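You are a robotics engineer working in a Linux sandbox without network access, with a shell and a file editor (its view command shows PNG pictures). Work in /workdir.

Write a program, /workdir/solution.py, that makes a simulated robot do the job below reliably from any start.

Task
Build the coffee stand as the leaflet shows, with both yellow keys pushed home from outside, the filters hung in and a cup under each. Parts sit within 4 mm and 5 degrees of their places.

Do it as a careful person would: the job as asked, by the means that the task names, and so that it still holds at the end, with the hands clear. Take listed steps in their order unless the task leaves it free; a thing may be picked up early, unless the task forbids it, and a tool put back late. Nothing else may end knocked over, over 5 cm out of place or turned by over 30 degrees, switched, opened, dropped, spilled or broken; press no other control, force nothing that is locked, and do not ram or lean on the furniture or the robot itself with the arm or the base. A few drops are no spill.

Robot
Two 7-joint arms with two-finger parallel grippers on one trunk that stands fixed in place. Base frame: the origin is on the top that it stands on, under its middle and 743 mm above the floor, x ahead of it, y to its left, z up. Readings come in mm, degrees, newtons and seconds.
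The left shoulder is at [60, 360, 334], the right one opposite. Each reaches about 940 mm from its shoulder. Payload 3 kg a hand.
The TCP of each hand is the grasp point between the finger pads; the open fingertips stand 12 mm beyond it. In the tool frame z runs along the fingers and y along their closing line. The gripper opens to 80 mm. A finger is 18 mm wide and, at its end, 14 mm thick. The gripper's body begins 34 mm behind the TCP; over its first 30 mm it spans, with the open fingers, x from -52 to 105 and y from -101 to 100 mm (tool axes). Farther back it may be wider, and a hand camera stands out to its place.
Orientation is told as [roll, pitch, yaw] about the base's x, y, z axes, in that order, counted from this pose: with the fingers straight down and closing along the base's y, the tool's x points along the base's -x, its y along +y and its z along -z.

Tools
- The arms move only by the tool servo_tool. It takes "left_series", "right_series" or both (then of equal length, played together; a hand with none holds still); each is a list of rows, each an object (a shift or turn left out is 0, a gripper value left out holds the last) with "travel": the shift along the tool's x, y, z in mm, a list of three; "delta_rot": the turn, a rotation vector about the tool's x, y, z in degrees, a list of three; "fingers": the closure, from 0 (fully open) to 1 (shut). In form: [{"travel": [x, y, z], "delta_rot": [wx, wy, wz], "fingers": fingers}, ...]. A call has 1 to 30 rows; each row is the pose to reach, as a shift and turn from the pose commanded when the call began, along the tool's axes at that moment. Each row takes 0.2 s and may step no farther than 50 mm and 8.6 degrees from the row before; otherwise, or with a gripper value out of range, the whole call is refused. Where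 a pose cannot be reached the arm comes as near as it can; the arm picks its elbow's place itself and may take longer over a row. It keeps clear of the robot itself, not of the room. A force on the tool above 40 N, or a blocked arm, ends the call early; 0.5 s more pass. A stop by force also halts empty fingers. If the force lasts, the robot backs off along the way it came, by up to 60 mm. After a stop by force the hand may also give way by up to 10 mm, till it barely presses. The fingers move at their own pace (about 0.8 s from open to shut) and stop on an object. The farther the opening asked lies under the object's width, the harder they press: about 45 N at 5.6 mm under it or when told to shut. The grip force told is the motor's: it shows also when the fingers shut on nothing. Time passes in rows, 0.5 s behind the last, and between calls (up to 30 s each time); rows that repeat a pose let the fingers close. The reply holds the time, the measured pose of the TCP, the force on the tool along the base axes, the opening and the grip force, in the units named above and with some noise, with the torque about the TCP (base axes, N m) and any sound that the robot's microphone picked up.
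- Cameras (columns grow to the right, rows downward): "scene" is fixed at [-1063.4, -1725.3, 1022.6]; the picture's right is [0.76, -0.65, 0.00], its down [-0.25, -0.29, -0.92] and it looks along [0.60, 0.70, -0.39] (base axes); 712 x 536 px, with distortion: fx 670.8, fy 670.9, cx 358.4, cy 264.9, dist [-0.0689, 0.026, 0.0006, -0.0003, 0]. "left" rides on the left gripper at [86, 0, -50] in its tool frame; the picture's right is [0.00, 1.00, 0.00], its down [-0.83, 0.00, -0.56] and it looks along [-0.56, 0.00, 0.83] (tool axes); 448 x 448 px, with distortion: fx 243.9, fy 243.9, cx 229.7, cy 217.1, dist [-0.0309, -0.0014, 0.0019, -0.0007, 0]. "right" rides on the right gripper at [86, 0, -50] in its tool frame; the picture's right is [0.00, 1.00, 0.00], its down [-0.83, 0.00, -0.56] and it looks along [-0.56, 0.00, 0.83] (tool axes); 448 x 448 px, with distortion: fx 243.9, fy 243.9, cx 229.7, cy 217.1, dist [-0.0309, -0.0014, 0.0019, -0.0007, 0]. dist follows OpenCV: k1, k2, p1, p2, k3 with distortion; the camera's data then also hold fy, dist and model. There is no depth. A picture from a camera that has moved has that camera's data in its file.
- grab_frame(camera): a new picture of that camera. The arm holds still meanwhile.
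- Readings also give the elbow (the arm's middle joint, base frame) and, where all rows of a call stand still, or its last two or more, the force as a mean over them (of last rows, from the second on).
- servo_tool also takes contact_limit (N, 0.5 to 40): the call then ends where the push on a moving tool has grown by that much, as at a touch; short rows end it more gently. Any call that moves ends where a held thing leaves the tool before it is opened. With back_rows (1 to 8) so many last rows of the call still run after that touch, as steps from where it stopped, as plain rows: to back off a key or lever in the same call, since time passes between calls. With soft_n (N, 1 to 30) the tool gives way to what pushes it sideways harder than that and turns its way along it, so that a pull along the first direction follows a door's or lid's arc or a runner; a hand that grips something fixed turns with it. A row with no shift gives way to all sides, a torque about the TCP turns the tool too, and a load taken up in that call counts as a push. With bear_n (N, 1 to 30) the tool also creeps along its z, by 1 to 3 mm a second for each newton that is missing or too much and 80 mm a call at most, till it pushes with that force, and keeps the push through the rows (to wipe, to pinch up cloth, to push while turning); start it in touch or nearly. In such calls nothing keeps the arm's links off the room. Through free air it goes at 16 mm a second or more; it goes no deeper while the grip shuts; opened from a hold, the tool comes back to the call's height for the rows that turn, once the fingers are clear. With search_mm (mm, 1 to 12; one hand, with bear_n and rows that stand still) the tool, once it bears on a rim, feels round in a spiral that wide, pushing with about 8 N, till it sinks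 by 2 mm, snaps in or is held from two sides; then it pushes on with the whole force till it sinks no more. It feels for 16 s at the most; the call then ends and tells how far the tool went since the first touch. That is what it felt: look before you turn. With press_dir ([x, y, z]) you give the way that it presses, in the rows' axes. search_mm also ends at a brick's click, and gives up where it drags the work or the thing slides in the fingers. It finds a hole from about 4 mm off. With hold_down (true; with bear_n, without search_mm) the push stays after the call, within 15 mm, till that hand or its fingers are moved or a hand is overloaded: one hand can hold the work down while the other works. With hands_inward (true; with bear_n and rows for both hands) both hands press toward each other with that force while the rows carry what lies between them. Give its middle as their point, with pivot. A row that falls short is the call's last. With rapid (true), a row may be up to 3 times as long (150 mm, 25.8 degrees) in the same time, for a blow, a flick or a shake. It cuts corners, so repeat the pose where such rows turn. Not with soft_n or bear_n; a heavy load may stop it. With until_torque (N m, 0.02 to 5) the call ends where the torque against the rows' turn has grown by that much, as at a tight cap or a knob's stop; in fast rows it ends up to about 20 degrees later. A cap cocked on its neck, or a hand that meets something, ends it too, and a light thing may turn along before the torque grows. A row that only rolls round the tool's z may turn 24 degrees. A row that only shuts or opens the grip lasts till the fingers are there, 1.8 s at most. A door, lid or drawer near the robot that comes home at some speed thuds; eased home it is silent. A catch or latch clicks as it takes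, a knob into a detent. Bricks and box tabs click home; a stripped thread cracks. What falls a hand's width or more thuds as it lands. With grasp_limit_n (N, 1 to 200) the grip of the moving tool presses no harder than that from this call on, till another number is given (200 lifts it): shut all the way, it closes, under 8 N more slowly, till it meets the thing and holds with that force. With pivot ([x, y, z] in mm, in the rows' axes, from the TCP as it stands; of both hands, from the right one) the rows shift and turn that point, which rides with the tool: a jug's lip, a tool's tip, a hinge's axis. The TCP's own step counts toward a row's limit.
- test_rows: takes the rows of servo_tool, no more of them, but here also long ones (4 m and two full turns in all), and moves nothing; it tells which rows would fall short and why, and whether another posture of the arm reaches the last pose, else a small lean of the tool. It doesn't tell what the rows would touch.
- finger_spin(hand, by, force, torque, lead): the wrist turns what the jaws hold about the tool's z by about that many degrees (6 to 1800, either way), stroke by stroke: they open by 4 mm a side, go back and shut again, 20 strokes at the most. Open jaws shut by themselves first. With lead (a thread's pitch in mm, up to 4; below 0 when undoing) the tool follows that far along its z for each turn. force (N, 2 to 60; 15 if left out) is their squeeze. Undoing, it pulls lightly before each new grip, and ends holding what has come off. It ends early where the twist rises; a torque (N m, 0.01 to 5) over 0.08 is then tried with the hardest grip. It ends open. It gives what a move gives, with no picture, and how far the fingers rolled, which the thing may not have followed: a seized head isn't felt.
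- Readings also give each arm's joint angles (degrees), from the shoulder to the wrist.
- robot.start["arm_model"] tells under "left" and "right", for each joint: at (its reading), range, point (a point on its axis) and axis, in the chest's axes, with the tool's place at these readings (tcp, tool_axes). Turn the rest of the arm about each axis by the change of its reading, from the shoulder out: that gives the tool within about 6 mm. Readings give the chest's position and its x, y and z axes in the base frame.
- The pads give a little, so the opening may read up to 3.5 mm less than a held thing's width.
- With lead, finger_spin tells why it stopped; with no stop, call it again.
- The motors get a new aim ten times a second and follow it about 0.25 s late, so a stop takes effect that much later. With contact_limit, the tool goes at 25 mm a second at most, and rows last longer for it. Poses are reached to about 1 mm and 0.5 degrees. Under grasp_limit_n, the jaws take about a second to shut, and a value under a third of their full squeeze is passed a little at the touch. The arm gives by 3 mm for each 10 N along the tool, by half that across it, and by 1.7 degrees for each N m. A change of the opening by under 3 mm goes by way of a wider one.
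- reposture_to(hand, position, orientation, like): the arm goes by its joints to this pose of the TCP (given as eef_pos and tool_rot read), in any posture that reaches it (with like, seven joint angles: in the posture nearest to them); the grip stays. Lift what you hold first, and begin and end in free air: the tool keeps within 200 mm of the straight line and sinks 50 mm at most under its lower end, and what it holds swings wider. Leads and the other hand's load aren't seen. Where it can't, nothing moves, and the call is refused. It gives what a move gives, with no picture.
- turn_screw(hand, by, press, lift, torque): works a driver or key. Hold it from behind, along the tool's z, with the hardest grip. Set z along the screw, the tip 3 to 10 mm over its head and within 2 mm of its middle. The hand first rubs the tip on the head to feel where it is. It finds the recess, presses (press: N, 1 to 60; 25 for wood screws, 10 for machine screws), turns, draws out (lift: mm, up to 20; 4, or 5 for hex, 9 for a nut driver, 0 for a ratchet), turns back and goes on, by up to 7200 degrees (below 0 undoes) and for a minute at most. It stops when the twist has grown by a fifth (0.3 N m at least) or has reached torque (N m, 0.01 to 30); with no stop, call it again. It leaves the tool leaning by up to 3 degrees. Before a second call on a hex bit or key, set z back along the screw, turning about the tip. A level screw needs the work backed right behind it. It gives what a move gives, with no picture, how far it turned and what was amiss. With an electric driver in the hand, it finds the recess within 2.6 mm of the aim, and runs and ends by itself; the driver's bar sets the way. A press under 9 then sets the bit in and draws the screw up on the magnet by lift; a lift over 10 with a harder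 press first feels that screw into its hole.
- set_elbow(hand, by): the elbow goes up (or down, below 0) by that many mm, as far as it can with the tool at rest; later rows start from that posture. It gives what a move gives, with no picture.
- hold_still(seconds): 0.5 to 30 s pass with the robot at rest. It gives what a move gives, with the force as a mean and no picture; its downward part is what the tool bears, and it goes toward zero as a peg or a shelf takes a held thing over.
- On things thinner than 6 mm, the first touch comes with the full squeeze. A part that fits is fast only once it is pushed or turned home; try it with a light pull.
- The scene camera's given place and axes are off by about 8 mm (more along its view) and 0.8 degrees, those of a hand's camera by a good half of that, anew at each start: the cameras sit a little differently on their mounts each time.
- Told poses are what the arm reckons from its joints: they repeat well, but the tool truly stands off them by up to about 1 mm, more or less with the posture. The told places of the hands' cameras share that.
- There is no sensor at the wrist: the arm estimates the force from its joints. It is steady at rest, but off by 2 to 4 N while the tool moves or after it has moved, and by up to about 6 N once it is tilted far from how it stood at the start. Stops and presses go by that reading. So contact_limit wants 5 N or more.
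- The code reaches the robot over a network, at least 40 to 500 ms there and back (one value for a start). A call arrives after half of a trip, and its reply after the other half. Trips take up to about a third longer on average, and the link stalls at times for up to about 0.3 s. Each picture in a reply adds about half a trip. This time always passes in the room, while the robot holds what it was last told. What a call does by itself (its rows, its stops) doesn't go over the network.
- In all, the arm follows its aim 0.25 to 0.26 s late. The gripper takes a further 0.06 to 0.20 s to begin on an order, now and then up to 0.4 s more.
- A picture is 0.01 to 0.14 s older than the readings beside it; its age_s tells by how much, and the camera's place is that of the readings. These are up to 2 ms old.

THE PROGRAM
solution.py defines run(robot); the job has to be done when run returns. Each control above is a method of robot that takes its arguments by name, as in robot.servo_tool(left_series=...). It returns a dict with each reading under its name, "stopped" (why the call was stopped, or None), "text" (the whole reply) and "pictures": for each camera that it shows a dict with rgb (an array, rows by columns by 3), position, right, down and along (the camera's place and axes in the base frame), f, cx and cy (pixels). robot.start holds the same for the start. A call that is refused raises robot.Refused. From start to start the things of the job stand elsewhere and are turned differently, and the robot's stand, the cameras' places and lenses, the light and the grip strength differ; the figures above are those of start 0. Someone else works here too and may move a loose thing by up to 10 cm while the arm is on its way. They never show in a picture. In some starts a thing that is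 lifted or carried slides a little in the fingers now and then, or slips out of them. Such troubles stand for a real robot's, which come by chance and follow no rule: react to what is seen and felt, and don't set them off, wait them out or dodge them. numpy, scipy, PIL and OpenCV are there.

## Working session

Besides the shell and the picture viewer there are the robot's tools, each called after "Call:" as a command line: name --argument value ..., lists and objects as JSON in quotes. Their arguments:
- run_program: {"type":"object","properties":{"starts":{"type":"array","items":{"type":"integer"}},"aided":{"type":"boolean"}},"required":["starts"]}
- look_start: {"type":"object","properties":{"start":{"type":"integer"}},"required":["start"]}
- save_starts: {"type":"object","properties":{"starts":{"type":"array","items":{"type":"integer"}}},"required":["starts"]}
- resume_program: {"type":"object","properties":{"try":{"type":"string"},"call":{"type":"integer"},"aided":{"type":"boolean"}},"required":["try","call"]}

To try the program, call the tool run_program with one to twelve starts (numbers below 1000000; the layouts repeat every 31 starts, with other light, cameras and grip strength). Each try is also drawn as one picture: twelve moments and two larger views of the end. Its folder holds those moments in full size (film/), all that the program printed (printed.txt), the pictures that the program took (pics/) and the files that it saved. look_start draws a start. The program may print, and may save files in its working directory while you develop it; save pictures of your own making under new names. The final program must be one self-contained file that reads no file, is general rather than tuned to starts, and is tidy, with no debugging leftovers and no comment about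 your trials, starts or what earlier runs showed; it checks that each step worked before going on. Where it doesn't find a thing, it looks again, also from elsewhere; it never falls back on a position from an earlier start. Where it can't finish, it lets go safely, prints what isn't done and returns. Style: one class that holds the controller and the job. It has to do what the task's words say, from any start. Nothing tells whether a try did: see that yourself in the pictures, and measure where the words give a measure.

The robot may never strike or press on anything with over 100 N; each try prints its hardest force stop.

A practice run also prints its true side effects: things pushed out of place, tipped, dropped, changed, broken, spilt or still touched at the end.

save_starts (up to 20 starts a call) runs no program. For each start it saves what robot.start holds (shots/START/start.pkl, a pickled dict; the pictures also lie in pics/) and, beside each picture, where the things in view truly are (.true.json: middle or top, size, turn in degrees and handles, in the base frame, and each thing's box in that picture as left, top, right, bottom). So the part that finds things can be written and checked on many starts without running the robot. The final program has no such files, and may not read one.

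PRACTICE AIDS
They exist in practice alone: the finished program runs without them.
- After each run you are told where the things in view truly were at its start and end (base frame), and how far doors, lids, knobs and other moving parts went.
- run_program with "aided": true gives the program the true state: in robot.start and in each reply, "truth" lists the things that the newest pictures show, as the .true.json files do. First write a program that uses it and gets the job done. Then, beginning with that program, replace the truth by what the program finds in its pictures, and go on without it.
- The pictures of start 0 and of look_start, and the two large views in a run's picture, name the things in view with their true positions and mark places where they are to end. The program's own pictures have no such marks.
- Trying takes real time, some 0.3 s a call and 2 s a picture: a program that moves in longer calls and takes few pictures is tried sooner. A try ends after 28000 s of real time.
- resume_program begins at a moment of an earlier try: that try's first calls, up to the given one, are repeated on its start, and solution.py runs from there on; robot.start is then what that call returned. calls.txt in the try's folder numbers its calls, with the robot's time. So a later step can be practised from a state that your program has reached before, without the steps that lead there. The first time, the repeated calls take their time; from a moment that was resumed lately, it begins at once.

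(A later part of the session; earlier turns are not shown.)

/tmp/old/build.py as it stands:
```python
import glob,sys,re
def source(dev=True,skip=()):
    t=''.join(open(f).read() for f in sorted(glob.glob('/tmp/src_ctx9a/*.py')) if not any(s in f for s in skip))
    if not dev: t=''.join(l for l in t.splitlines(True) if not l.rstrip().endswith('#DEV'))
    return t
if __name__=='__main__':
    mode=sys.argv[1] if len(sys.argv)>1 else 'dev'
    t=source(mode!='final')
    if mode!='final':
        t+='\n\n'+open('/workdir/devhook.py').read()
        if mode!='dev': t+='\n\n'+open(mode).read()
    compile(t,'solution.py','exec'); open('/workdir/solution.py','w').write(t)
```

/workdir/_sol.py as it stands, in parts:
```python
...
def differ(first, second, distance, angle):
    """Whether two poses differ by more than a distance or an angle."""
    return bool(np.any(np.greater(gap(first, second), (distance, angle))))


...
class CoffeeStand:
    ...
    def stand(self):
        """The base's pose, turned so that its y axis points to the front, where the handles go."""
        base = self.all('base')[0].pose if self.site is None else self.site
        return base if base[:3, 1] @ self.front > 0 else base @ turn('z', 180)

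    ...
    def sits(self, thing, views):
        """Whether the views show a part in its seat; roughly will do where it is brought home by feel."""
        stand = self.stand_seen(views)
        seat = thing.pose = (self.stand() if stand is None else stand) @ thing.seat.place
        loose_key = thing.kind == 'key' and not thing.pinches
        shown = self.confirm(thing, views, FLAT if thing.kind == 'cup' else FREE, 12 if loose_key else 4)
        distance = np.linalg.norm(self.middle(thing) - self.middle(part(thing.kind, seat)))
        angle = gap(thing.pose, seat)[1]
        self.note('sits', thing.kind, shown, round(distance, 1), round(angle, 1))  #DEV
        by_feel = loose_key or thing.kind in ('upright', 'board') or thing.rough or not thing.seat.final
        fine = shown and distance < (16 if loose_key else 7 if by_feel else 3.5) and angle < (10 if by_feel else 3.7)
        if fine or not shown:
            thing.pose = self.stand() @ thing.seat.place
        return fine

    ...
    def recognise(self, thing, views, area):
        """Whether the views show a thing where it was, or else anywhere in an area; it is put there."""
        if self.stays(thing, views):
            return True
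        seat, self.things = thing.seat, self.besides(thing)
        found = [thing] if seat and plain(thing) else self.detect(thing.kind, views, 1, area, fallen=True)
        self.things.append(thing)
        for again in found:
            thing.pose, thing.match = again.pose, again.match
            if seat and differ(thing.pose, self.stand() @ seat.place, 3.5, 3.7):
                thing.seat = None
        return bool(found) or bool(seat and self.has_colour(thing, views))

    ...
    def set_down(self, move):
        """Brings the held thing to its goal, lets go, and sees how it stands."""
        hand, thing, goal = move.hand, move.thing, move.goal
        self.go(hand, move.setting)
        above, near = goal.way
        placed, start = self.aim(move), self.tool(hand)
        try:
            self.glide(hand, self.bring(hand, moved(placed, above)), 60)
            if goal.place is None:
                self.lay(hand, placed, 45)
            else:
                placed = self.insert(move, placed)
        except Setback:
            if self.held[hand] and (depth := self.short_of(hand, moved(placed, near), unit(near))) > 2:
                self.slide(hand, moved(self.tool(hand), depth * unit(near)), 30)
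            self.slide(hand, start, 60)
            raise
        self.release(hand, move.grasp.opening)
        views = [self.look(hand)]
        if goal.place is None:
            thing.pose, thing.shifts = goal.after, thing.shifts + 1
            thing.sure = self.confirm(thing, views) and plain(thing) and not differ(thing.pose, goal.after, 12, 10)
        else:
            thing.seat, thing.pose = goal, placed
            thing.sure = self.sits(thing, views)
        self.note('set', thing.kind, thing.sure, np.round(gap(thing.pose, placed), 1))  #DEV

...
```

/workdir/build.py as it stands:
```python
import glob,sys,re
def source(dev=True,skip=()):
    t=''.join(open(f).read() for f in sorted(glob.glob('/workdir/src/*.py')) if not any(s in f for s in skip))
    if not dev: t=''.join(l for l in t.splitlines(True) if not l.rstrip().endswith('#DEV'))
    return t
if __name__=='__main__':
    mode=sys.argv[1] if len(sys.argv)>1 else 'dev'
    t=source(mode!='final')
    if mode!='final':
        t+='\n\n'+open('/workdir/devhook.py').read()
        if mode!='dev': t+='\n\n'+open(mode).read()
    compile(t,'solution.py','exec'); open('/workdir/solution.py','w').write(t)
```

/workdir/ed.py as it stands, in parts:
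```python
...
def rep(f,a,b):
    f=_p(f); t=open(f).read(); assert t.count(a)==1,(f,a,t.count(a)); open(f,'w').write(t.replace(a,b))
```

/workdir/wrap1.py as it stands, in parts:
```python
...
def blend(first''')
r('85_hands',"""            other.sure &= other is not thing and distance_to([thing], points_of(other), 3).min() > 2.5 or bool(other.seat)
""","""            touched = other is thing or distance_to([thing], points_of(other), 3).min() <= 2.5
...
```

```bash
cd /workdir; cat src/00_head.py src/10_shapes.py
```

```text
"""Builds the two-cup coffee stand: uprights, cups, filter board, keys, filters.

The parts are found with the hand cameras by fitting their shapes to the pictures. Grasps and
paths are planned against those shapes, joints are closed by feel, and every step is checked.
Lengths are in mm, forces in N; poses are 4 x 4 matrices in the robot's base frame.
"""
import contextlib
import copy
import functools
import itertools
from types import SimpleNamespace as Record

import cv2
import numpy as np
from scipy.spatial.transform import Rotation


# ---------------------------------------------------------------------------------- poses

def pose(position=(0, 0, 0), rotation=np.eye(3)):
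    matrix = np.eye(4)
    matrix[:3, :3], matrix[:3, 3] = rotation, position
    return matrix


def shift(x=0.0, y=0.0, z=0.0):
    return pose((x, y, z))


def turn(axes, *degrees):
    angles = degrees if len(degrees) > 1 else degrees[0]
    return pose(rotation=Rotation.from_euler(axes, angles, degrees=True).as_matrix())


def twist(step):
    """The pose of a shift step[:3] and a rotation vector step[3:] in radians."""
    return pose(step[:3], Rotation.from_rotvec(step[3:]).as_matrix())


def inverse(matrix):
    return pose(-matrix[:3, 3] @ matrix[:3, :3], matrix[:3, :3].T)


def carry(matrix, points):
    return np.asarray(points, float) @ matrix[:3, :3].T + matrix[:3, 3]


def moved(matrix, vector):
    return pose(matrix[:3, 3] + vector, matrix[:3, :3])


def gap(first, second):
    """The distance and the angle in degrees between two poses."""
    angle = Rotation.from_matrix(first[:3, :3].T @ second[:3, :3]).magnitude()
    return np.linalg.norm(first[:3, 3] - second[:3, 3]), np.degrees(angle)


def differ(first, second, distance, angle):
    """Whether two poses differ by more than a distance or an angle."""
    return bool(np.any(np.greater(gap(first, second), (distance, angle))))


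def blend(first, second, share):
    spin = Rotation.from_matrix(first[:3, :3].T @ second[:3, :3]).as_rotvec()
    return pose(first[:3, 3] + share * (second[:3, 3] - first[:3, 3]),
                first[:3, :3] @ Rotation.from_rotvec(share * spin).as_matrix())


def heading(matrix, axis=0):
    return np.degrees(np.arctan2(matrix[1, axis], matrix[0, axis]))


def roll_pitch_yaw(matrix):
    yaw = heading(matrix)
    rest = turn('z', -yaw) @ matrix
    roll, pitch = np.degrees([np.arctan2(-rest[1, 2], rest[1, 1]), np.arctan2(-rest[2, 0], rest[0, 0])])
    return [float(roll), float(pitch), float(yaw)]


def unit(vectors):
    return vectors / np.maximum(np.linalg.norm(vectors, axis=-1, keepdims=True), 1e-9)


def ramp(values, low, high):
    return np.clip((values - low) / (high - low), 0, 1)


def area_around(middle, reach):
    """The spans of x and y around a point."""
    return [(x - reach, x + reach) for x in middle[:2]]


def lattice(*axes):
    """Every combination of the values on the axes, one to a row."""
    return np.stack(np.meshgrid(*axes, indexing='ij'), -1).reshape(-1, len(axes)).astype(float)


# --------------------------------------------------------------------------------- shapes

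def box(low, high, frame=np.eye(4)):
    low, high = np.minimum(low, high), np.maximum(low, high)
    return Record(frame=frame @ pose((low + high) / 2), half=(high - low) / 2, profile=None)


def shell(profile, half, frame=np.eye(4)):
    """All within `half` of a line of (radius, height) points that is spun about z."""
    return Record(frame=frame, half=half, profile=np.array(profile, float))


def solid_distance(solid, points):
    """The signed distance to a solid from points that are given one to a column."""
    local = solid.frame[:3, :3].T @ (points - solid.frame[:3, 3:])
    if solid.profile is None:
        over = np.abs(local) - solid.half[:, None]
        return np.sqrt((np.maximum(over, 0) ** 2).sum(0)) + np.minimum(over.max(0), 0)
    out, up = np.diff(solid.profile, axis=0).T[..., None]
    radius, height = np.hypot(local[0], local[1]) - solid.profile[:-1, :1], local[2] - solid.profile[:-1, 1:]
    along = np.clip((radius * out + height * up) / (out ** 2 + up ** 2), 0, 1)
    return np.sqrt(((radius - along * out) ** 2 + (height - along * up) ** 2).min(0)) - solid.half


def shape_distance(body, points):
    """The signed distance from points, given in a shape's frame, to that shape."""
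    points = np.ascontiguousarray(points.T)
    distance = np.min([solid_distance(solid, points) for solid in body.solids], axis=0)
    for hole in body.holes:
        distance = np.maximum(distance, -solid_distance(hole, points))
    return distance


def corners(solid):
    signs = lattice(*[(-1, 1)] * 3)
    if solid.profile is None:
        return carry(solid.frame, signs * solid.half)
    radius, heights = solid.profile[:, 0].max(), solid.profile[:, 1]
    half = np.array([radius, radius, np.ptp(heights) / 2]) + solid.half
    return carry(solid.frame, signs * half + [0, 0, (heights.min() + heights.max()) / 2])


def ring(x, radius, z):
    angles = np.linspace(0, 2 * np.pi, 49)
    return np.c_[x + radius * np.cos(angles), radius * np.sin(angles), np.full(49, z)]


def frame_line(x, half_x, half_y, z):
    return [(x + a * half_x, b * half_y, z) for a, b in ((1, 1), (-1, 1), (-1, -1), (1, -1), (1, 1))]


def resample(line, step):
    """Evenly spaced points on a line through corners, and its direction at each."""
    line = np.array(line, float)
    reach = np.r_[0, np.cumsum(np.linalg.norm(np.diff(line, axis=0), axis=1))]
    places = np.arange(step / 2, reach[-1], step)
    piece = np.searchsorted(reach, places) - 1
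    directions = unit(np.diff(line, axis=0))[piece]
    return line[piece] + directions * (places - reach[piece])[:, None], directions


def shape(solids, holes=(), lines=(), tubes=(), spun=None):
    """A body with what pictures show of it: sharp edges, round bars and a profile spun about z."""
    hull = np.vstack([corners(solid) for solid in solids])
    samples = [(*resample(line, 0.5), 0) for line in lines]
    samples += [(*resample(line, 0.5), side * radius) for line, radius in tubes for side in (-1, 1)]
    samples = samples or [(hull, hull, 0)]
    return Record(solids=solids, holes=holes, low=hull.min(0), high=hull.max(0),
                  points=np.vstack([s[0] for s in samples]),
                  directions=np.vstack([s[1] for s in samples]),
                  radii=np.vstack([np.full((len(s[0]), 1), s[2]) for s in samples]),
                  spun=spun and resample(spun, 0.5))


def outline(body, eye):
    """Points and directions of a shape's edges as seen from an eye in the shape's frame."""
    points = [body.points + body.radii * unit(np.cross(body.directions, body.points - eye))]
    directions = [body.directions]
    if body.spun:
        profile, slope = body.spun
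        cosine = (profile[:, 0] - slope[:, 0] / slope[:, 1] * (profile[:, 1] - eye[2])) / np.hypot(*eye[:2])
        seen = np.abs(cosine) < 0.9
        for side in (-1, 1):
            angle = np.arctan2(eye[1], eye[0]) + side * np.arccos(cosine[seen])
            around = np.c_[np.cos(angle), np.sin(angle), np.ones(len(angle))]
            points.append(around * profile[seen][:, [0, 0, 1]])
            directions.append(around * slope[seen][:, [0, 0, 1]])
    return np.vstack(points), np.vstack(directions)


SIDES = (-1, 1)
MORTISE_X, SEAT_X = 125.0, 52.0         # from the stand's middle to an upright and to a cup
BASE_TOP, SEAT_Z, TENON = 30.0, 27.0, 20.0
SHOULDER_Z, BOARD_TOP = 200.0, 214.0    # the filter board's underside and top in the stand
ALONG_X = turn('y', 90)                 # spins a profile about x instead of z
SHEET = turn('y', -58)                  # the leaflet's face: x up the sheet, z out of it
BAG = [(30.8, -1), (29, -15), (26.5, -35), (21, -55), (17.3, -70), (10.7, -79), (3, -85.3)]
HANDLE = [(29, 0, 49), (43, 0, 47.5), (46.5, 0, 42.5), (46.5, 0, 27), (41, 0, 20.5), (29, 0, 17)]    # of a cup
BASE_RIM = resample(frame_line(0, 155, 65, 7), 10)[0]
GRIP_X, GRIP_Z, GRIP_RADIUS = (60.0, 106.0), 8.7, 6.9   # the green grip of a filter


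def base_shape():
    mortises = [box((s * MORTISE_X - 7.5, -18.5, 9), (s * MORTISE_X + 7.5, 18.5, 40)) for s in SIDES]
    seats = [shell([(0, SEAT_Z + 5), (26, SEAT_Z + 5)], 5, shift(s * SEAT_X)) for s in SIDES]
    lines = [frame_line(0, 155, 65, BASE_TOP)]
    lines += [frame_line(s * MORTISE_X, 7.5, 18.5, BASE_TOP) for s in SIDES]
    return shape([box((-155, -65, 0), (155, 65, BASE_TOP))], mortises + seats, lines)


def board_shape():
    holes = [box((s * MORTISE_X - 7.5, -16.5, -9), (s * MORTISE_X + 7.5, 16.5, 23)) for s in SIDES]
    holes += [shell([(0, -9), (0, 23)], 34, shift(s * SEAT_X)) for s in SIDES]
    lines = [frame_line(0, 155, 50, z) for z in (0, 14)] + [ring(s * SEAT_X, 34, z) for s in SIDES for z in (0, 14)]
    lines += [frame_line(s * MORTISE_X, 7.5, 16.5, 14) for s in SIDES]
    return shape([box((-155, -50, 0), (155, 50, 14))], holes, lines)


def upright_shape():
    """Lying flat, x runs from its foot to its head, and z through its thickness. Both faces are painted."""
    solids = [box((0, -18, -7), (20, 18, 7)), box((20, -25, -7), (190, 25, 7)),
              box((190, -16, -7), (228, 16, 7))]
    half = [(3, 17.8), (20, 17.8), (20, 24.4), (190, 24.4), (190, 15.8), (222, 15.8)]
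    lines = [[(x, s * y, z) for x, y in half] for s in SIDES for z in (-7, 7)]
    lines += [frame_line(209, 5, 5.5, z) for z in (-7, 7)]
    lines += [[(x, -14, s * z), (x, 14, s * z)] for x, z in ((0, 6), (228, 5.5)) for s in SIDES]
    lines += [ring(105 + s * x, 2.6, z) for x in (21, 41, 61) for s in SIDES for z in (-7, 7)]
    lines += [ring(105, 2.2, z) for z in (-7, 7)]
    lines += [[(105 + s * x, -17, z), (105 + s * x, 17, z)] for x in (72.3, 73.5) for s in SIDES for z in (-7, 7)]
    return shape(solids, [box((204, -5.5, -9), (214, 5.5, 9))], lines)


def key_shape():
    """The origin lies under the head's front; x runs along the shank to the tip."""
    solids = [box((-20, -8, 0), (0, 8, 22)), box((0, -5, 0), (24, 5, 9)), box((24, -4, 0), (34, 4, 7))]
    lines = [frame_line(-10, 10, 8, 22), [(34, -3, 6), (34, 3, 6)]]
    lines += [[(1, s * 5, 9), (24, s * 5, 9), (34, s * 3, 6)] for s in SIDES]
    lines += [[(x, s * 8, 3), (x, s * 8, 20)] for x in (-20, 0) for s in SIDES]
    lines += [frame_line(-10, 10, 8, 0.4)] + [[(1, s * 5, 0.4), (24, s * 5, 0.4)] for s in SIDES]
    return shape(solids, (), lines)


def cup_shape():
    """The handle points along x."""
    solids = [shell([(0, 1.5), (24, 1.5), (26.2, 4), (26.2, 56.3)], 1.5), box((27, -2.5, 16), (48.5, 2.5, 50))]
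    tubes = [(ring(0, 26.7, 56.3), 1.5), (HANDLE, 2.8)]
    return shape(solids, (), [ring(0, 24.2, 0.2), ring(0, 26, 1.5), ring(0, 24.3, 5)], tubes, [(27.7, 8), (27.7, 52)])


def filter_shape():
    """The origin is the middle of the rim's underside; the handle points along x."""
    near, far = GRIP_X
    solids = [shell([(r - 1.5, z + 0.5) for r, z in BAG] + [(0, -84)], 1.5),
              shell([(32, 2.5), (37.5, 2.5)], 2.5),
              shell([(0, 41), (0, near)], 1.5, shift(z=5) @ ALONG_X),
              shell([(0, near + 7.5), (0, far - 7)], GRIP_RADIUS, shift(z=GRIP_Z) @ ALONG_X)]
    tubes = [(ring(0, 37.5, 2.5), 2.5), (ring(0, 32, 2.5), 2.5),
             ([(near + 3, 0, GRIP_Z), (far - 5, 0, GRIP_Z)], GRIP_RADIUS)]
    tubes += [([(x, -2 * y, GRIP_Z - 2 * z), (x, 2 * y, GRIP_Z + 2 * z)], 6.5)
              for x in (near + 6.5, far - 6.5) for y, z in ((1, 0), (0, 1))]
    return shape(solids, (), (), tubes, BAG)


def rack_shape():
    solids = [box((-110, -45, 88), (110, 45, 100)), box((-110, -50, 0), (110, 50, 12))]
    solids += [box((s * 110, -45, 0), (s * 98, 45, 100)) for s in SIDES]
    holes = [shell([(0, 80), (0, 110)], 34, shift(s * SEAT_X)) for s in SIDES]
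    lines = [frame_line(0, 110, 45, 100)] + [ring(s * SEAT_X, 34, 100) for s in SIDES]
    return shape(solids, holes, lines)


def leaflet_shape():
    """The origin is the middle of the sheet's lower edge; x points away from the reader."""
    solids = [box((0, -212, -8), (313, 212, 0), SHEET), box((0, -212, 0), (200, 212, 6)),
              box((25, -212, 0), (200, 212, 35)), box((95, -212, 0), (200, 212, 145))]
    return shape(solids, (), [carry(SHEET, frame_line(156, 156, 210, 0))])


def trunk_shape():
    """What stands fixed on the table: the camera mast and the feet of both arms."""
    solids = [shell([(0, 0), (0, 55)], 52, shift(-25)), box((-140, -35, 55), (32, 35, 105)),
              shell([(0, 90), (0, 900)], 26, shift(-5) @ turn('y', -9))]
    for side in SIDES:
        solids += [box((-102, side * 266, 0), (70, side * 454, 80)),
                   shell([(0, 0), (0, 85)], 72, shift(56, side * 360)),
                   shell([(0, 100), (0, 330)], 60, shift(60, side * 360))]
    return shape(solids)


def hand_solids(opening):
    """The gripper with its camera, in the tool frame."""
    solids = [box((-20, -103, -100), (20, 103, -34)), box((-53, -17, -83), (-20, 17, -44)),
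              box((-13, -14, -26), (13, 14, 2), shift(86, 0, -50) @ turn('y', -34)),
              box((0, -5, -5), (65, 5, 5), shift(25, 0, -98) @ turn('y', -24))]
    for side in SIDES:
        face = side * opening / 2
        solids += [box((-9, face, -5), (9, face + side * 14, 12)),
                   box((-9.5, face + side * 9, -14), (9.5, face + side * 20, -5)),
                   box((-10.5, face + side * 14, -34), (10.5, face + side * 27, -14))]
    return solids


def surface(body, step):
    """Points about `step` apart on a shape's surface."""
    points = lattice(*[np.linspace(low, high, int((high - low) / step) + 2) for low, high in zip(body.low, body.high)])
    points = points[np.abs(shape_distance(body, points)) < 0.6 * step]
    for _ in range(2):
        slope = [shape_distance(body, points + d) - shape_distance(body, points - d) for d in 0.1 * np.eye(3)]
        points = points - unit(np.transpose(slope)) * shape_distance(body, points)[:, None]
    return points


def hand_balls(opening):
    return hand_cover(int(round(opening)))


@functools.cache
def hand_cover(opening):
    """The hand up to the wrist as points in the tool frame, with the room that each needs."""
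    balls = [(x, y, -88, 17) for x in (-17, 17) for y in (-30, 0, 30)]
    balls += [(0, 0, z, 48) for z in (-145, -175, -205, -235, -255)]
    balls += [(-r, s * r, z, 27) for r in (32, 50) for z in (-130, -142) for s in SIDES]
    balls += [(0, s * 55, -122, 22) for s in SIDES]
    for i, solid in enumerate(hand_solids(opening)):
        points = surface(shape([solid]), 11 if i < 4 else 6)
        balls += list(np.c_[points, np.full(len(points), 2.5 if i < 4 else 0)])
    return np.array(balls)


@functools.cache
def load_points(kind):
    return surface(SHAPES[kind], dict(key=6, cup=8, filter=8, leaflet=25, trunk=25).get(kind, 11))


@functools.cache
def colour_probes(kind):
    """Points within a shape, where its colour shows, and points just around it."""
    body, chance = SHAPES[kind], np.random.default_rng(0)
    points = chance.uniform(body.low - 12, body.high + 12, (20000, 3))
    depth = shape_distance(COLOURED.get(kind, body), points)
    level = (np.abs(points[:, 2] - (body.low[2] + body.high[2]) / 2) < 4) | (kind not in ('upright', 'board'))
    return points[depth < -1.5][:40], points[(depth > 5) & (depth < 10) & level][:50]


def pad_edges(opening):
    """The edges of both dark finger pads, with the direction that leads off the pad."""
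    edges = []
    for side in SIDES:
        inner, outer = side * (opening / 2 + 3), side * (opening / 2 + 8.5)
        edges += [([(9, inner, 12), (9, outer, 12)], (0, 0, 1)),
                  ([(9, outer, 11), (9, outer, -4)], (0, side, 0)),
                  ([(8, outer, -5), (-8, outer, -5)], (0, side, 0)),
                  ([(-9, outer, -5), (-9, inner, -5)], (-1, 0, 0))]
    samples = [(*resample(line, 1.5), away) for line, away in edges]
    return (np.vstack([s[0] for s in samples]), np.vstack([s[1] for s in samples]),
            np.vstack([np.tile(s[2], (len(s[0]), 1)) for s in samples]))


SHAPES = dict(base=base_shape(), board=board_shape(), upright=upright_shape(), key=key_shape(),
              cup=cup_shape(), filter=filter_shape(), rack=rack_shape(), leaflet=leaflet_shape(),
              trunk=trunk_shape(), bowl=shape(cup_shape().solids[:1]),
              handle=shape(cup_shape().solids[1:], tubes=[(HANDLE, 2.8)]),
              stroke=shape([box((-40, -105, -190), (40, 105, -34)), box((-55, -20, -190), (112, 20, -34)),
                            shell([(0, -150), (0, -380)], 60)]),            # the room that a hand needs to come in
              beyond=shape([box((212, -110, 0), (400, 190, 1400))]),        # the post behind the leaflet
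              clutter=shape([box((140, -900, 0), (900, 600, 270)),          # where anything may stand, unseen
                             box((790, -900, 0), (900, 600, 1400))]))
COLOURED = dict(upright=shape([box((28, -21, -7), (182, 21, 7))]),  # where a thing's colour is, if not all over it
                cup=shape([shell([(0, 24), (0, 34)], 27)]), filter=shape(SHAPES['filter'].solids[-1:]))


def part(kind, placed):
    """A thing in the room; `seat` tells its place in the stand once it is there."""
    return Record(identity=object(), kind=kind, pose=placed, seat=None, in_hand=None, sure=True, rough=False,
                  pinches=0, shifts=0, match=0.0, seen=0)


def points_of(thing):
    return carry(thing.pose, load_points(thing.kind))


def distance_to(things, points, reach):
    """The signed distance from each point to the nearest thing, or `reach` where that is less."""
    reach = np.broadcast_to(reach, len(points)).astype(float)
    nearest = reach.copy()
    if not len(points):
        return nearest
    points = np.ascontiguousarray(points.T)
    low, high = points.min(1) - reach.max(), points.max(1) + reach.max()
    for thing in things:
        body, spin = SHAPES[thing.kind], thing.pose[:3, :3]
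        centre, half = (body.low + body.high) / 2, (body.high - body.low) / 2
        middle, extent = carry(thing.pose, centre), np.abs(spin) @ half
        if (middle + extent < low).any() or (middle - extent > high).any():
            continue
        local = spin.T @ (points - middle[:, None])
        near = np.flatnonzero((np.abs(local) - half[:, None]).max(0) < np.maximum(nearest, 0))
        if len(near):
            nearest[near] = np.minimum(nearest[near], shape_distance(body, local[:, near].T + centre))
    return nearest
```

```bash
cd /workdir; python3 - <<'E'
from ed import *
rep('10_shapes',"pinches=0, shifts=0, match=0.0, seen=0)","pinches=0, shifts=0, seatings=0, match=0.0, seen=0)")
rep('80_look',"""        fine = shown and distance < (16 if loose_key else 7 if by_feel else 3.5) and angle < (10 if by_feel else 3.7)
""","""        leeway = 16 if loose_key else 7 if by_feel else 3.2 + 0.2 * thing.seatings
        fine = shown and distance < leeway and angle < (10 if by_feel else 3.7)
""")
rep('80_look',"differ(thing.pose, self.stand() @ seat.place, 3.5, 3.7)","differ(thing.pose, self.stand() @ seat.place, 1 if again is thing else 3.5, 3.7)")
rep('85_hands',"            thing.seat, thing.pose = goal, placed\n","            thing.seat, thing.pose, thing.seatings = goal, placed, thing.seatings + goal.final\n")
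E
grep -n "def plain" -A6 src/*.py; cat src/70_move.py; cat v/o1.txt v/o2.txt | sort -n -s | cut -c1-260 | tail -14
```

```text
src/20_class.py:82:def plain(thing):
src/20_class.py-83-    """Whether a fitted thing is beyond doubt."""
src/20_class.py-84-    return thing.match > LOOKS[thing.kind].least + 0.2
src/20_class.py-85-
src/20_class.py-86-
src/20_class.py-87-def toll(thing):
src/20_class.py-88-    """The cost of putting a thing aside; it grows each time."""

    # ------------------------------------------------------------------- moving the arms

    def act(self, control, **arguments):
        """Calls a control and notes the readings; tells why the call was stopped, or None."""
        self.state = getattr(self.robot, control)(**arguments)
        stopped = self.state['stopped'] or ('it leant on something' if 'leant on' in self.state['text'] else None)
        if stopped and 'left the tool' in stopped:
            self.state = self.robot.hold_still(seconds=1)
            self.ncall += 1  #DEV
        for hand, thing in self.held.items():
            if thing:
                thing.pose = self.tool(hand) @ thing.in_hand
                if self.opening(hand) < self.grip[hand] / 2:
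                    self.lose(hand)
        return stopped

    def lose(self, hand):
        """Notes that the held thing has fallen, and that it may have hit others."""
        thing, self.held[hand] = self.held[hand], None
        thing.pose = moved(thing.pose, -max(points_of(thing)[:, 2].min(), 0) * UP)
        for other in self.found():
            other.sure &= bool(distance_to([other], points_of(thing)[::4], 60).min() > 50 or other.kind == 'leaflet')
        thing.match = 0.0
        self.set_fingers(hand, self.grip[hand])
        raise Setback(f'the {thing.kind} slipped out of the fingers')

    def opening(self, hand):
        return self.state[hand + '_opening']

    def force(self, hand):
        return np.array(self.state[hand + '_contact_force'])

    def slide(self, hand, target, speed=120, **options):
        """Moves the tool straight to a pose; tells why it was stopped on the way, or None."""
        start = self.tool(hand)
        distance, angle = gap(start, target)
        count = int(min(max(5 * distance / speed, angle / 5), 29)) + 1
        steps = [inverse(start) @ blend(start, target, (i + 1) / count) for i in range(count)]
        rows = [dict(travel=step[:3, 3].tolist(),
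                     delta_rot=Rotation.from_matrix(step[:3, :3]).as_rotvec(degrees=True).tolist()) for step in steps]
        return self.act('servo_tool', **{hand + '_series': rows}, **options)

    def feel(self, hand, target, limit=7, speed=25):
        """Moves the tool slowly toward a pose till it touches something; tells how far short it stays."""
        self.slide(hand, target, speed, contact_limit=limit)
        return gap(self.tool(hand), target)[0]

    def glide(self, hand, target, speed=120):
        """Moves the tool straight to a pose through free air, and makes sure that it gets there."""
        stopped = self.slide(hand, target, speed)
        if stopped or differ(self.tool(hand), target, 5, 3):
            raise Setback(f'the {hand} arm fell short of its aim')

    def set_fingers(self, hand, opening):
        """Opens or shuts the fingers; tells why they were stopped, or None."""
        if abs(opening - self.opening(hand)) <= 1:
            return None
        return self.act('servo_tool', **{hand + '_series': [dict(fingers=1 - opening / 80)]})

    def swing(self, hand, goal):
        """Turns the joints evenly to a posture, in pieces that keep close to that way; tells whether it got there."""
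        start = self.joints(hand)
        for angles in np.linspace(start, goal, int(np.abs(goal - start).max() / 1.0) + 2)[1:]:
            tool = self.forward(hand, angles)[0][0]
            try:
                stopped = self.act('reposture_to', hand=hand, position=tool[:3, 3].tolist(),
                                   orientation=roll_pitch_yaw(tool @ DOWN), like=np.degrees(angles).tolist())
            except self.robot.Refused:
                return False
            if stopped and 'left the tool' not in stopped:
                self.rise(hand)
                return False
        return gap(self.tool(hand), tool)[0] < 15

    def rise(self, hand):
        """Draws the tool back or up a little, whichever leaves it more room."""
        tools = [self.tool(hand) @ shift(z=-40), moved(self.tool(hand), 40 * UP)]
        self.feel(hand, tools[np.argmax(self.hand_room(tools, self.opening(hand), self.besides(self.held[hand])))], 15)

    def limits(self, hand):
        """The margin, climb and inset of a route, the most careful first: loads are kept low and over the table."""
        loaded = [(25, 80, 110), (25, 180, 110), (18, 180, 70), (25, 180, 0)]
        return loaded * bool(self.held[hand]) + [(25, 750, 0), (14, 750, 0), (7, 750, 0)]

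    def travel(self, hand, goal):
        """Brings an arm to a posture through free air; where it is stopped, it tries by another way."""
        if np.abs(self.joints(hand) - goal).max() < (0.1 if goal is PARKED else 0.02):
            return
        for attempt in range(4):
            way = next(filter(None, (self.route(hand, self.joints(hand), goal, self.opening(hand), *limit, attempt > 0)
                                     for limit in self.limits(hand))), None)
            if way and all(self.swing(hand, angles) for angles in way):
                return
            self.note('!! no way' if way is None else '!! stopped', hand, np.degrees(self.joints(hand)), np.degrees(goal))  #DEV
            if way is None and attempt:
                break
            if way is None:
                self.rise(hand)
        self.arms[hand].dead_ends += [] if goal is PARKED else [goal]
        raise Setback(f'no free way for the {hand} arm')

    def go(self, hand, goal, opening=None):
        """Brings an arm to a posture, after the other one has got out of its way."""
        self.travel(HANDS[hand == 'left'], PARKED)
        if opening:
            self.set_fingers(hand, opening)
        self.travel(hand, goal)

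    def look(self, hand):
        return self.make_view(hand, self.robot.grab_frame(camera=hand)['pictures'][hand])
3 104s 20 [317.   4.] bo:r0/0 ke:r0/0 cu:r0/0 ba:l0/0 fi:r13/11 skim ra:r50/50 cu:l0/0 U:l34/56 U:r34/56 C:r15/15 C:r30/30 B:l0/0 K:r0/0 ke:r0/0 K:l0/0 pl pr fi^r17/58 F:r45/45 fi^r41/66 F:r7/7 skim R:r50/50 pl pr
4 145s 25 [313. -11.] bo:l0/0 cu:r15/15 ke:r0/0 cu:r15/15 ke:l0/0 ba:l0/0 up:r12/12 fi:r27/22 skim ra:r30/30 up:r0/0 up:r34/34 U:r12/78 up:r34/34 U:r34/56 C:r0/0 C:r30/30 B:l0/0 K:l0/0 ke:l15/15 K:r0/0 pr pl fi^r23/64 F:l7/7 fi^r17/58 F:r7/7 skim R:r30/30 pr p
5 67s 19 [318.  -9.] bo:l0/0 cu:r0/0 ke:l0/0 ba:l0/0 FLY ra:r30/30 U:r34/56 U:l34/56 C:r15/15 C:r30/30 B:l0/0 ke:l40/40 K:l0/0 ke:l20/20 K:r15/15 pl pr fi^r22/72 F:r45/45 fi^r40/71 F:r7/7 skim R:r30/30 pl pr
6 83s 20 [344. -69.] cu:l0/0 ke:l15/15 cu:r0/0 ke:l0/0 fi:r55/56 ba:l0/0 fi:r22/20 skim ra:r15/15 U:l34/56 U:r12/78 C:r15/15 C:l30/30 B:r12/12 K:l0/0 K:l0/0 pl pr F:r30/72 fi:r42/66 fi^r17/58 F:l0/0 skim R:r15/15 pl pr
7 53s 17 [337. -26.] bo:l0/0 cu:r0/0 ke:r0/0 ba:l0/0 fi:r22/13 U:r34/56 U:l34/56 C:r0/0 C:r30/30 B:l0/0 K:r0/0 K:l15/15 pl pr F:r41/66 skim ra:r50/50 fi^r32/72 F:r7/7 skim R:r50/50 pl pr
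8 147s 18 [275. 130.] bo:l12/12 cu:l0/0 ke:r0/0 ba:l12/12 fi:l7/18 U:l34/56 U:r34/56 C:r0/0 C:l30/30 B:l24/24 K:r0/0 skim ra:l50/50 K:r15/15 pr pr F:l30/72 fi:r55/56 fi^r17/58 F:l21/21 FLY R:r42/42 pr pr
9 72s 17 [346. -71.] cu:l0/0 ke:r0/0 ba:l0/0 skim ra:r50/50 U:r34/56 U:l34/56 C:l0/0 C:l30/30 bo:l24/24 B:l0/0 K:r0/0 K:r30/30 pl pr skim ra:r50/50 F:r22/64 fi^r33/65 F:l7/7 skim R:r50/50 pl pr
10 145s 24 [318.  12.] bo:l12/12 cu:r0/0 ke:l20/20 ba:l0/0 up:r20/20 fi:r40/21 fi:r52/13 skim ra:r50/50 U:r34/56 U:r34/56 C:r0/0 cu:r30/30 C:l0/0 B:l0/0 K:l15/15 fi:r17/17 skim ra:r30/30 ke:r40/40 K:r0/0 pl pr fi^l20/71 F:l45/45 fi^r30/72 F:l7/7 skim R:r50/50 
11 98s 22 [351. -76.] bo:l0/0 cu:r0/0 ke:r0/0 ke:l0/0 ba:l0/0 fi:r34/33 fi:r20/20 skim ra:r30/30 U:r34/56 up:r34/34 U:r24/66 C:r0/0 C:r30/30 B:l0/0 K:r15/15 ke:r15/15 K:l0/0 pl pr F:r30/72 skim ra:r0/0 fi^r21/64 F:l7/7 skim R:r15/15 pl pr
12 72s 19 [349. -95.] cu:l0/0 cu:l0/0 ke:r0/0 ke:l0/0 ba:l0/0 fi:r50/43 up:r34/34 U:r24/66 U:l34/56 C:l0/0 C:l30/30 B:l0/0 K:l0/0 K:r0/0 pr pl fi^r21/64 F:l7/7 fi:r37/38 fi^r41/66 F:l0/0 pr pl
13 66s 17 [311. -95.] cu:l0/0 ke:r0/0 ba:l0/0 fi:r40/33 skim ra:r50/50 U:r24/66 U:l34/56 C:l0/0 C:r0/0 B:r12/12 K:r0/0 K:l15/15 pl pr fi^r21/65 F:l7/7 fi^r30/72 F:l7/7 skim R:r50/50 pl pr
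15 99s 18 [333. -32.] bo:l0/0 ke:r20/20 ba:l0/0 cu:r0/0 FLY ra:r50/50 fi:r48/15 U:r0/90 U:r34/56 C:r0/0 C:l0/0 B:l0/0 K:r15/15 K:l15/15 pl pr fi^l20/71 F:l32/32 fi^r40/73 F:l10/10 skim R:r50/50 pl pr
17 48s 15 [322.  -9.] cu:l0/0 ke:l45/45 ba:l0/0 U:r34/56 U:l34/56 C:l0/0 C:l30/30 B:l24/24 K:l0/0 ke:l40/40 K:l30/30 pr pl F:r32/32 fi:r38/38 fi^r40/73 F:l7/7 pr pl
19 80s 20 [345. -64.] cu:l0/0 ke:r15/15 ke:r15/15 ba:l0/0 fi:r30/20 FLY ra:r50/50 U:r34/56 up:r34/34 U:r12/78 C:r0/0 C:l0/0 B:l0/0 K:r0/0 ke:r0/0 K:l0/0 pr pl fi^r12/65 F:l32/32 fi^r30/72 F:l7/7 skim R:r50/50 pr pl
```

```bash
cd /workdir; while pgrep -f dry.py >/dev/null; do sleep 10; [ $SECONDS -gt 560 ] && break; done; cat v/o1.txt v/o2.txt | sort -n -s | cut -c1-260 | sed -n '13,40p'
```

```text
12 72s 19 [349. -95.] cu:l0/0 cu:l0/0 ke:r0/0 ke:l0/0 ba:l0/0 fi:r50/43 up:r34/34 U:r24/66 U:l34/56 C:l0/0 C:l30/30 B:l0/0 K:l0/0 K:r0/0 pr pl fi^r21/64 F:l7/7 fi:r37/38 fi^r41/66 F:l0/0 pr pl
13 66s 17 [311. -95.] cu:l0/0 ke:r0/0 ba:l0/0 fi:r40/33 skim ra:r50/50 U:r24/66 U:l34/56 C:l0/0 C:r0/0 B:r12/12 K:r0/0 K:l15/15 pl pr fi^r21/65 F:l7/7 fi^r30/72 F:l7/7 skim R:r50/50 pl pr
15 99s 18 [333. -32.] bo:l0/0 ke:r20/20 ba:l0/0 cu:r0/0 FLY ra:r50/50 fi:r48/15 U:r0/90 U:r34/56 C:r0/0 C:l0/0 B:l0/0 K:r15/15 K:l15/15 pl pr fi^l20/71 F:l32/32 fi^r40/73 F:l10/10 skim R:r50/50 pl pr
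17 48s 15 [322.  -9.] cu:l0/0 ke:l45/45 ba:l0/0 U:r34/56 U:l34/56 C:l0/0 C:l30/30 B:l24/24 K:l0/0 ke:l40/40 K:l30/30 pr pl F:r32/32 fi:r38/38 fi^r40/73 F:l7/7 pr pl
19 80s 20 [345. -64.] cu:l0/0 ke:r15/15 ke:r15/15 ba:l0/0 fi:r30/20 FLY ra:r50/50 U:r34/56 up:r34/34 U:r12/78 C:r0/0 C:l0/0 B:l0/0 K:r0/0 ke:r0/0 K:l0/0 pr pl fi^r12/65 F:l32/32 fi^r30/72 F:l7/7 skim R:r50/50 pr pl
21 66s 16 [322. -13.] bo:l0/0 ke:r0/0 ba:l0/0 up:r24/24 U:r34/56 U:l34/56 C:l0/0 C:r0/0 B:l0/0 K:r0/0 K:r15/15 pr pl F:r25/52 skim ra:r42/42 fi^r17/58 F:r17/17 skim R:r42/42 pr pl
```

```bash
cd /workdir; while ps aux | grep -q '[d]ry.py [01] '; do sleep 10; [ $SECONDS -gt 560 ] && break; done; cat v/o1.txt v/o2.txt | sort -n -s | cut -c1-260 | sed -n '13,40p'
```

```text
12 72s 19 [349. -95.] cu:l0/0 cu:l0/0 ke:r0/0 ke:l0/0 ba:l0/0 fi:r50/43 up:r34/34 U:r24/66 U:l34/56 C:l0/0 C:l30/30 B:l0/0 K:l0/0 K:r0/0 pr pl fi^r21/64 F:l7/7 fi:r37/38 fi^r41/66 F:l0/0 pr pl
13 66s 17 [311. -95.] cu:l0/0 ke:r0/0 ba:l0/0 fi:r40/33 skim ra:r50/50 U:r24/66 U:l34/56 C:l0/0 C:r0/0 B:r12/12 K:r0/0 K:l15/15 pl pr fi^r21/65 F:l7/7 fi^r30/72 F:l7/7 skim R:r50/50 pl pr
15 99s 18 [333. -32.] bo:l0/0 ke:r20/20 ba:l0/0 cu:r0/0 FLY ra:r50/50 fi:r48/15 U:r0/90 U:r34/56 C:r0/0 C:l0/0 B:l0/0 K:r15/15 K:l15/15 pl pr fi^l20/71 F:l32/32 fi^r40/73 F:l10/10 skim R:r50/50 pl pr
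17 48s 15 [322.  -9.] cu:l0/0 ke:l45/45 ba:l0/0 U:r34/56 U:l34/56 C:l0/0 C:l30/30 B:l24/24 K:l0/0 ke:l40/40 K:l30/30 pr pl F:r32/32 fi:r38/38 fi^r40/73 F:l7/7 pr pl
19 80s 20 [345. -64.] cu:l0/0 ke:r15/15 ke:r15/15 ba:l0/0 fi:r30/20 FLY ra:r50/50 U:r34/56 up:r34/34 U:r12/78 C:r0/0 C:l0/0 B:l0/0 K:r0/0 ke:r0/0 K:l0/0 pr pl fi^r12/65 F:l32/32 fi^r30/72 F:l7/7 skim R:r50/50 pr pl
21 66s 16 [322. -13.] bo:l0/0 ke:r0/0 ba:l0/0 up:r24/24 U:r34/56 U:l34/56 C:l0/0 C:r0/0 B:l0/0 K:r0/0 K:r15/15 pr pl F:r25/52 skim ra:r42/42 fi^r17/58 F:r17/17 skim R:r42/42 pr pl
```

```bash
cd /workdir; ps auxww | grep 'dry.py' | cut -c1-220; SECONDS=0; while [ $(cat v/o1.txt v/o2.txt | wc -l) -lt 31 ] && [ $SECONDS -lt 560 ]; do sleep 10; done; cat v/o1.txt v/o2.txt | sort -n -s | cut -c1-260 | sed -n '13,40p'
```

```text
agent    15221  0.0  0.1   5392  4204 ?        S    04:11   0:00 bash pr.sh dry.py 0 1 2 3 4 5 6 7 8 9 10 11 12 13 14 15 16 17 18 19 20 21 22 23 24 25 26 27 28 29 30
agent    15222  0.0  0.0   5392  2192 ?        S    04:11   0:00 bash pr.sh dry.py 0 1 2 3 4 5 6 7 8 9 10 11 12 13 14 15 16 17 18 19 20 21 22 23 24 25 26 27 28 29 30
agent    15634  0.0  0.0   4320  2680 ?        S    04:25   0:00 grep dry.py
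12 72s 19 [349. -95.] cu:l0/0 cu:l0/0 ke:r0/0 ke:l0/0 ba:l0/0 fi:r50/43 up:r34/34 U:r24/66 U:l34/56 C:l0/0 C:l30/30 B:l0/0 K:l0/0 K:r0/0 pr pl fi^r21/64 F:l7/7 fi:r37/38 fi^r41/66 F:l0/0 pr pl
13 66s 17 [311. -95.] cu:l0/0 ke:r0/0 ba:l0/0 fi:r40/33 skim ra:r50/50 U:r24/66 U:l34/56 C:l0/0 C:r0/0 B:r12/12 K:r0/0 K:l15/15 pl pr fi^r21/65 F:l7/7 fi^r30/72 F:l7/7 skim R:r50/50 pl pr
14 123s 19 [ 312. -189.] bo:r0/0 cu:r0/0 ke:r0/0 fi:r33/16 ba:l12/12 FLY ra:r50/50 U:r12/78 U:r34/56 C:l30/30 C:l0/0 B:r24/24 K:l0/0 ke:r38/32 K:r30/30 pl pl F:r34/78 fi^r12/65 F:l14/14 FLY ra:l15/15 FLY R:r0/0 pl pl
15 99s 18 [333. -32.] bo:l0/0 ke:r20/20 ba:l0/0 cu:r0/0 FLY ra:r50/50 fi:r48/15 U:r0/90 U:r34/56 C:r0/0 C:l0/0 B:l0/0 K:r15/15 K:l15/15 pl pr fi^l20/71 F:l32/32 fi^r40/73 F:l10/10 skim R:r50/50 pl pr
16 105s 19 [317.  -5.] bo:r12/12 fi:r31/29 ba:l0/0 skim ra:r50/50 U:r34/56 U:l34/56 C:l0/0 C:r0/0 B:l0/0 K:l15/15 ke:r0/0 K:r0/0 pl pr skim ra:r30/30 fi^r30/72 F:r7/7 fi:r80/29 fi^r41/66 F:l7/7 skim R:r50/50 pl pr
17 48s 15 [322.  -9.] cu:l0/0 ke:l45/45 ba:l0/0 U:r34/56 U:l34/56 C:l0/0 C:l30/30 B:l24/24 K:l0/0 ke:l40/40 K:l30/30 pr pl F:r32/32 fi:r38/38 fi^r40/73 F:l7/7 pr pl
18 117s 22 [326. -19.] cu:l0/0 cu:r0/0 ke:r0/0 ba:l0/0 fi:l20/21 up:l34/34 fi:r22/52 FLY ra:r50/50 U:l12/78 U:l34/56 C:r0/0 C:l0/0 bo:l24/24 B:l12/12 K:r0/0 ke:r52/52 K:l15/15 pr pl fi^r30/72 F:l7/7 fi^l31/65 F:r14/14 skim R:r50/50 pr pl
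19 80s 20 [345. -64.] cu:l0/0 ke:r15/15 ke:r15/15 ba:l0/0 fi:r30/20 FLY ra:r50/50 U:r34/56 up:r34/34 U:r12/78 C:r0/0 C:l0/0 B:l0/0 K:r0/0 ke:r0/0 K:l0/0 pr pl fi^r12/65 F:l32/32 fi^r30/72 F:l7/7 skim R:r50/50 pr pl
20 114s 21 [339. -39.] bo:l0/0 cu:r0/0 ke:r0/0 ba:l0/0 fi:r17/17 fi:r37/23 skim ra:r42/42 U:r34/56 U:r34/56 C:r0/0 C:r30/30 B:l0/0 ke:r0/0 K:r15/15 skim ra:r15/15 ke:r54/54 K:l15/15 pl pr F:r40/73 fi^r17/58 F:r10/10 skim R:r30/30 pl pr
21 66s 16 [322. -13.] bo:l0/0 ke:r0/0 ba:l0/0 up:r24/24 U:r34/56 U:l34/56 C:l0/0 C:r0/0 B:l0/0 K:r0/0 K:r15/15 pr pl F:r25/52 skim ra:r42/42 fi^r17/58 F:r17/17 skim R:r42/42 pr pl
22 51s 16 [321. -20.] bo:l0/0 ke:r0/0 ba:l0/0 fi:r22/22 U:r34/56 up:r12/12 U:l34/56 C:r30/30 C:l30/30 B:l0/0 K:l15/15 K:r30/30 pr pl F:r41/66 skim ra:r30/30 F:r44/38 skim R:r50/50 pr pl
23 76s 18 [324. -22.] ke:l15/15 ba:l0/0 fi:r32/26 fi:r55/48 skim ra:r50/50 U:l34/56 U:r34/56 C:l0/0 C:r30/30 bo:l24/24 B:l0/0 K:l0/0 K:r15/15 pl pr fi^r30/72 F:l7/7 fi^r17/58 F:r0/0 skim R:r50/50 pl pr
24 79s 19 [346. -73.] cu:l0/0 ke:l0/0 ke:r0/0 ba:l0/0 FLY ra:r42/42 U:l34/56 U:l34/56 C:l0/0 C:r15/15 B:r0/0 K:l0/0 ke:r20/20 K:r0/0 pr pl fi^r23/65 F:l7/7 skim ra:r30/30 fi^r30/72 F:l7/7 skim R:r42/42 pr pl
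25 70s 18 [331. -36.] ke:l0/0 ba:l0/0 up:l20/20 up:l34/34 U:l34/56 up:r12/12 up:l34/34 U:l34/56 C:r15/15 C:l15/15 bo:l24/24 B:r0/0 K:l0/0 K:r30/30 pl pr F:r21/64 fi:r55/56 fi^r12/65 F:r32/32 pl pr
26 49s 16 [346. -66.] bo:l0/0 cu:r0/0 ke:r20/20 ke:l0/0 ba:l0/0 U:l34/56 up:r34/34 U:r12/78 C:r15/15 C:l15/15 B:l0/0 K:l0/0 K:r0/0 pr pl F:r22/22 fi^r45/45 F:l7/7 pr pl
27 93s 20 [ 360. -110.] cu:l0/0 ke:r0/0 ke:l15/15 fi:r32/29 ba:l0/0 FLY ra:r50/50 up:r24/24 U:r34/56 U:r24/66 C:l0/0 C:l30/30 B:r12/12 K:r0/0 K:l15/15 pl pl fi^r21/64 F:l7/7 fi:r54/54 fi^r41/66 F:l0/0 skim R:r50/50 pl pl
29 99s 20 [336. -39.] bo:l0/0 cu:r0/0 ke:l30/30 ba:l0/0 fi:r32/26 fi:r46/5 skim ra:r42/42 U:r34/56 U:l34/56 C:r0/0 C:r30/30 B:l0/0 K:r0/0 K:l30/30 pl pr fi^l17/58 F:l32/32 skim ra:r30/30 fi^r30/72 F:l7/7 skim R:r42/42 pl pr
```

```bash
cd /workdir; SECONDS=0; while [ $(cat v/o1.txt v/o2.txt | wc -l) -lt 31 ] && [ $SECONDS -lt 200 ]; do sleep 5; done; cat v/o1.txt v/o2.txt | grep -c '!!'; cat v/o1.txt | tail -2 | cut -c1-260; sleep 3; tail -12 v/dry_c.txt | cut -c1-200; python3 build.py dev; python3 -c "import ast;ast.parse(open('solution.py').read())"
```

```text
0
28 109s 21 [318. -10.] ke:l20/20 ke:r0/0 fi:r55/52 ba:l0/0 fi:r12/12 skim ra:r50/50 up:l34/34 U:r34/56 U:l34/56 C:r0/0 cu:l15/15 C:l0/0 B:r12/12 K:r0/0 K:l0/0 pl pr fi^r17/58 F:r45/45 skim ra:r15/15 fi^r17/58 F:r0/0 skim R:r42/42 pl pr
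30 29s 12 [344. -58.] bo:l0/0 ke:r0/0 ba:l0/0 U:r34/56 U:l34/56 C:l0/0 C:r0/0 B:l0/0 K:r0/0 K:r30/30 pr pl F:r14/14 F:r21/22 pr pl
27 93s 20 [ 360. -110.] cu:l0/0 ke:r0/0 ke:l15/15 fi:r32/29 ba:l0/0 FLY ra:r50/50 up:r24/24 U:r34/56 U:r24/66 C:l0/0 C:l30/30 B:r12/12 K:r0/0 K:l15/15 pl pl fi^r21/64 F:l7/7 fi:r54/54 fi^r41/66 F:l0/0
28 109s 21 [318. -10.] ke:l20/20 ke:r0/0 fi:r55/52 ba:l0/0 fi:r12/12 skim ra:r50/50 up:l34/34 U:r34/56 U:l34/56 C:r0/0 cu:l15/15 C:l0/0 B:r12/12 K:r0/0 K:l0/0 pl pr fi^r17/58 F:r45/45 skim ra:r15/15 f
29 99s 20 [336. -39.] bo:l0/0 cu:r0/0 ke:l30/30 ba:l0/0 fi:r32/26 fi:r46/5 skim ra:r42/42 U:r34/56 U:l34/56 C:r0/0 C:r30/30 B:l0/0 K:r0/0 K:l30/30 pl pr fi^l17/58 F:l32/32 skim ra:r30/30 fi^r30/72 F:l
30 29s 12 [344. -58.] bo:l0/0 ke:r0/0 ba:l0/0 U:r34/56 U:l34/56 C:l0/0 C:r0/0 B:l0/0 K:r0/0 K:r30/30 pr pl F:r14/14 F:r21/22 pr pl
c 551 tiers [508  37   4   0   0   1   1] ends<90 22 ends<130 71 path<30 1 path<70 17 z>400 74 len 469 time 0.6
   _14 filter [   0.   48.  287.   38.  409. 1051.    1.]
   c_3 filter [   0.   44.  185.   44.  410. 1063.    0.]
   _30 filter [   0.   43.  335.   43.  414. 1355.    1.]
   c_8 upright [  0. 269.  10.  10. 280. 535.   0.]
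   c_8 key [  0. 196.  41.  40. 340. 799.   0.]
   c_8 filter [  0. 115.  36.  36. 407. 228.   0.]
   c_9 filter [  0.  48. 221.  48. 351. 900.   0.]
```

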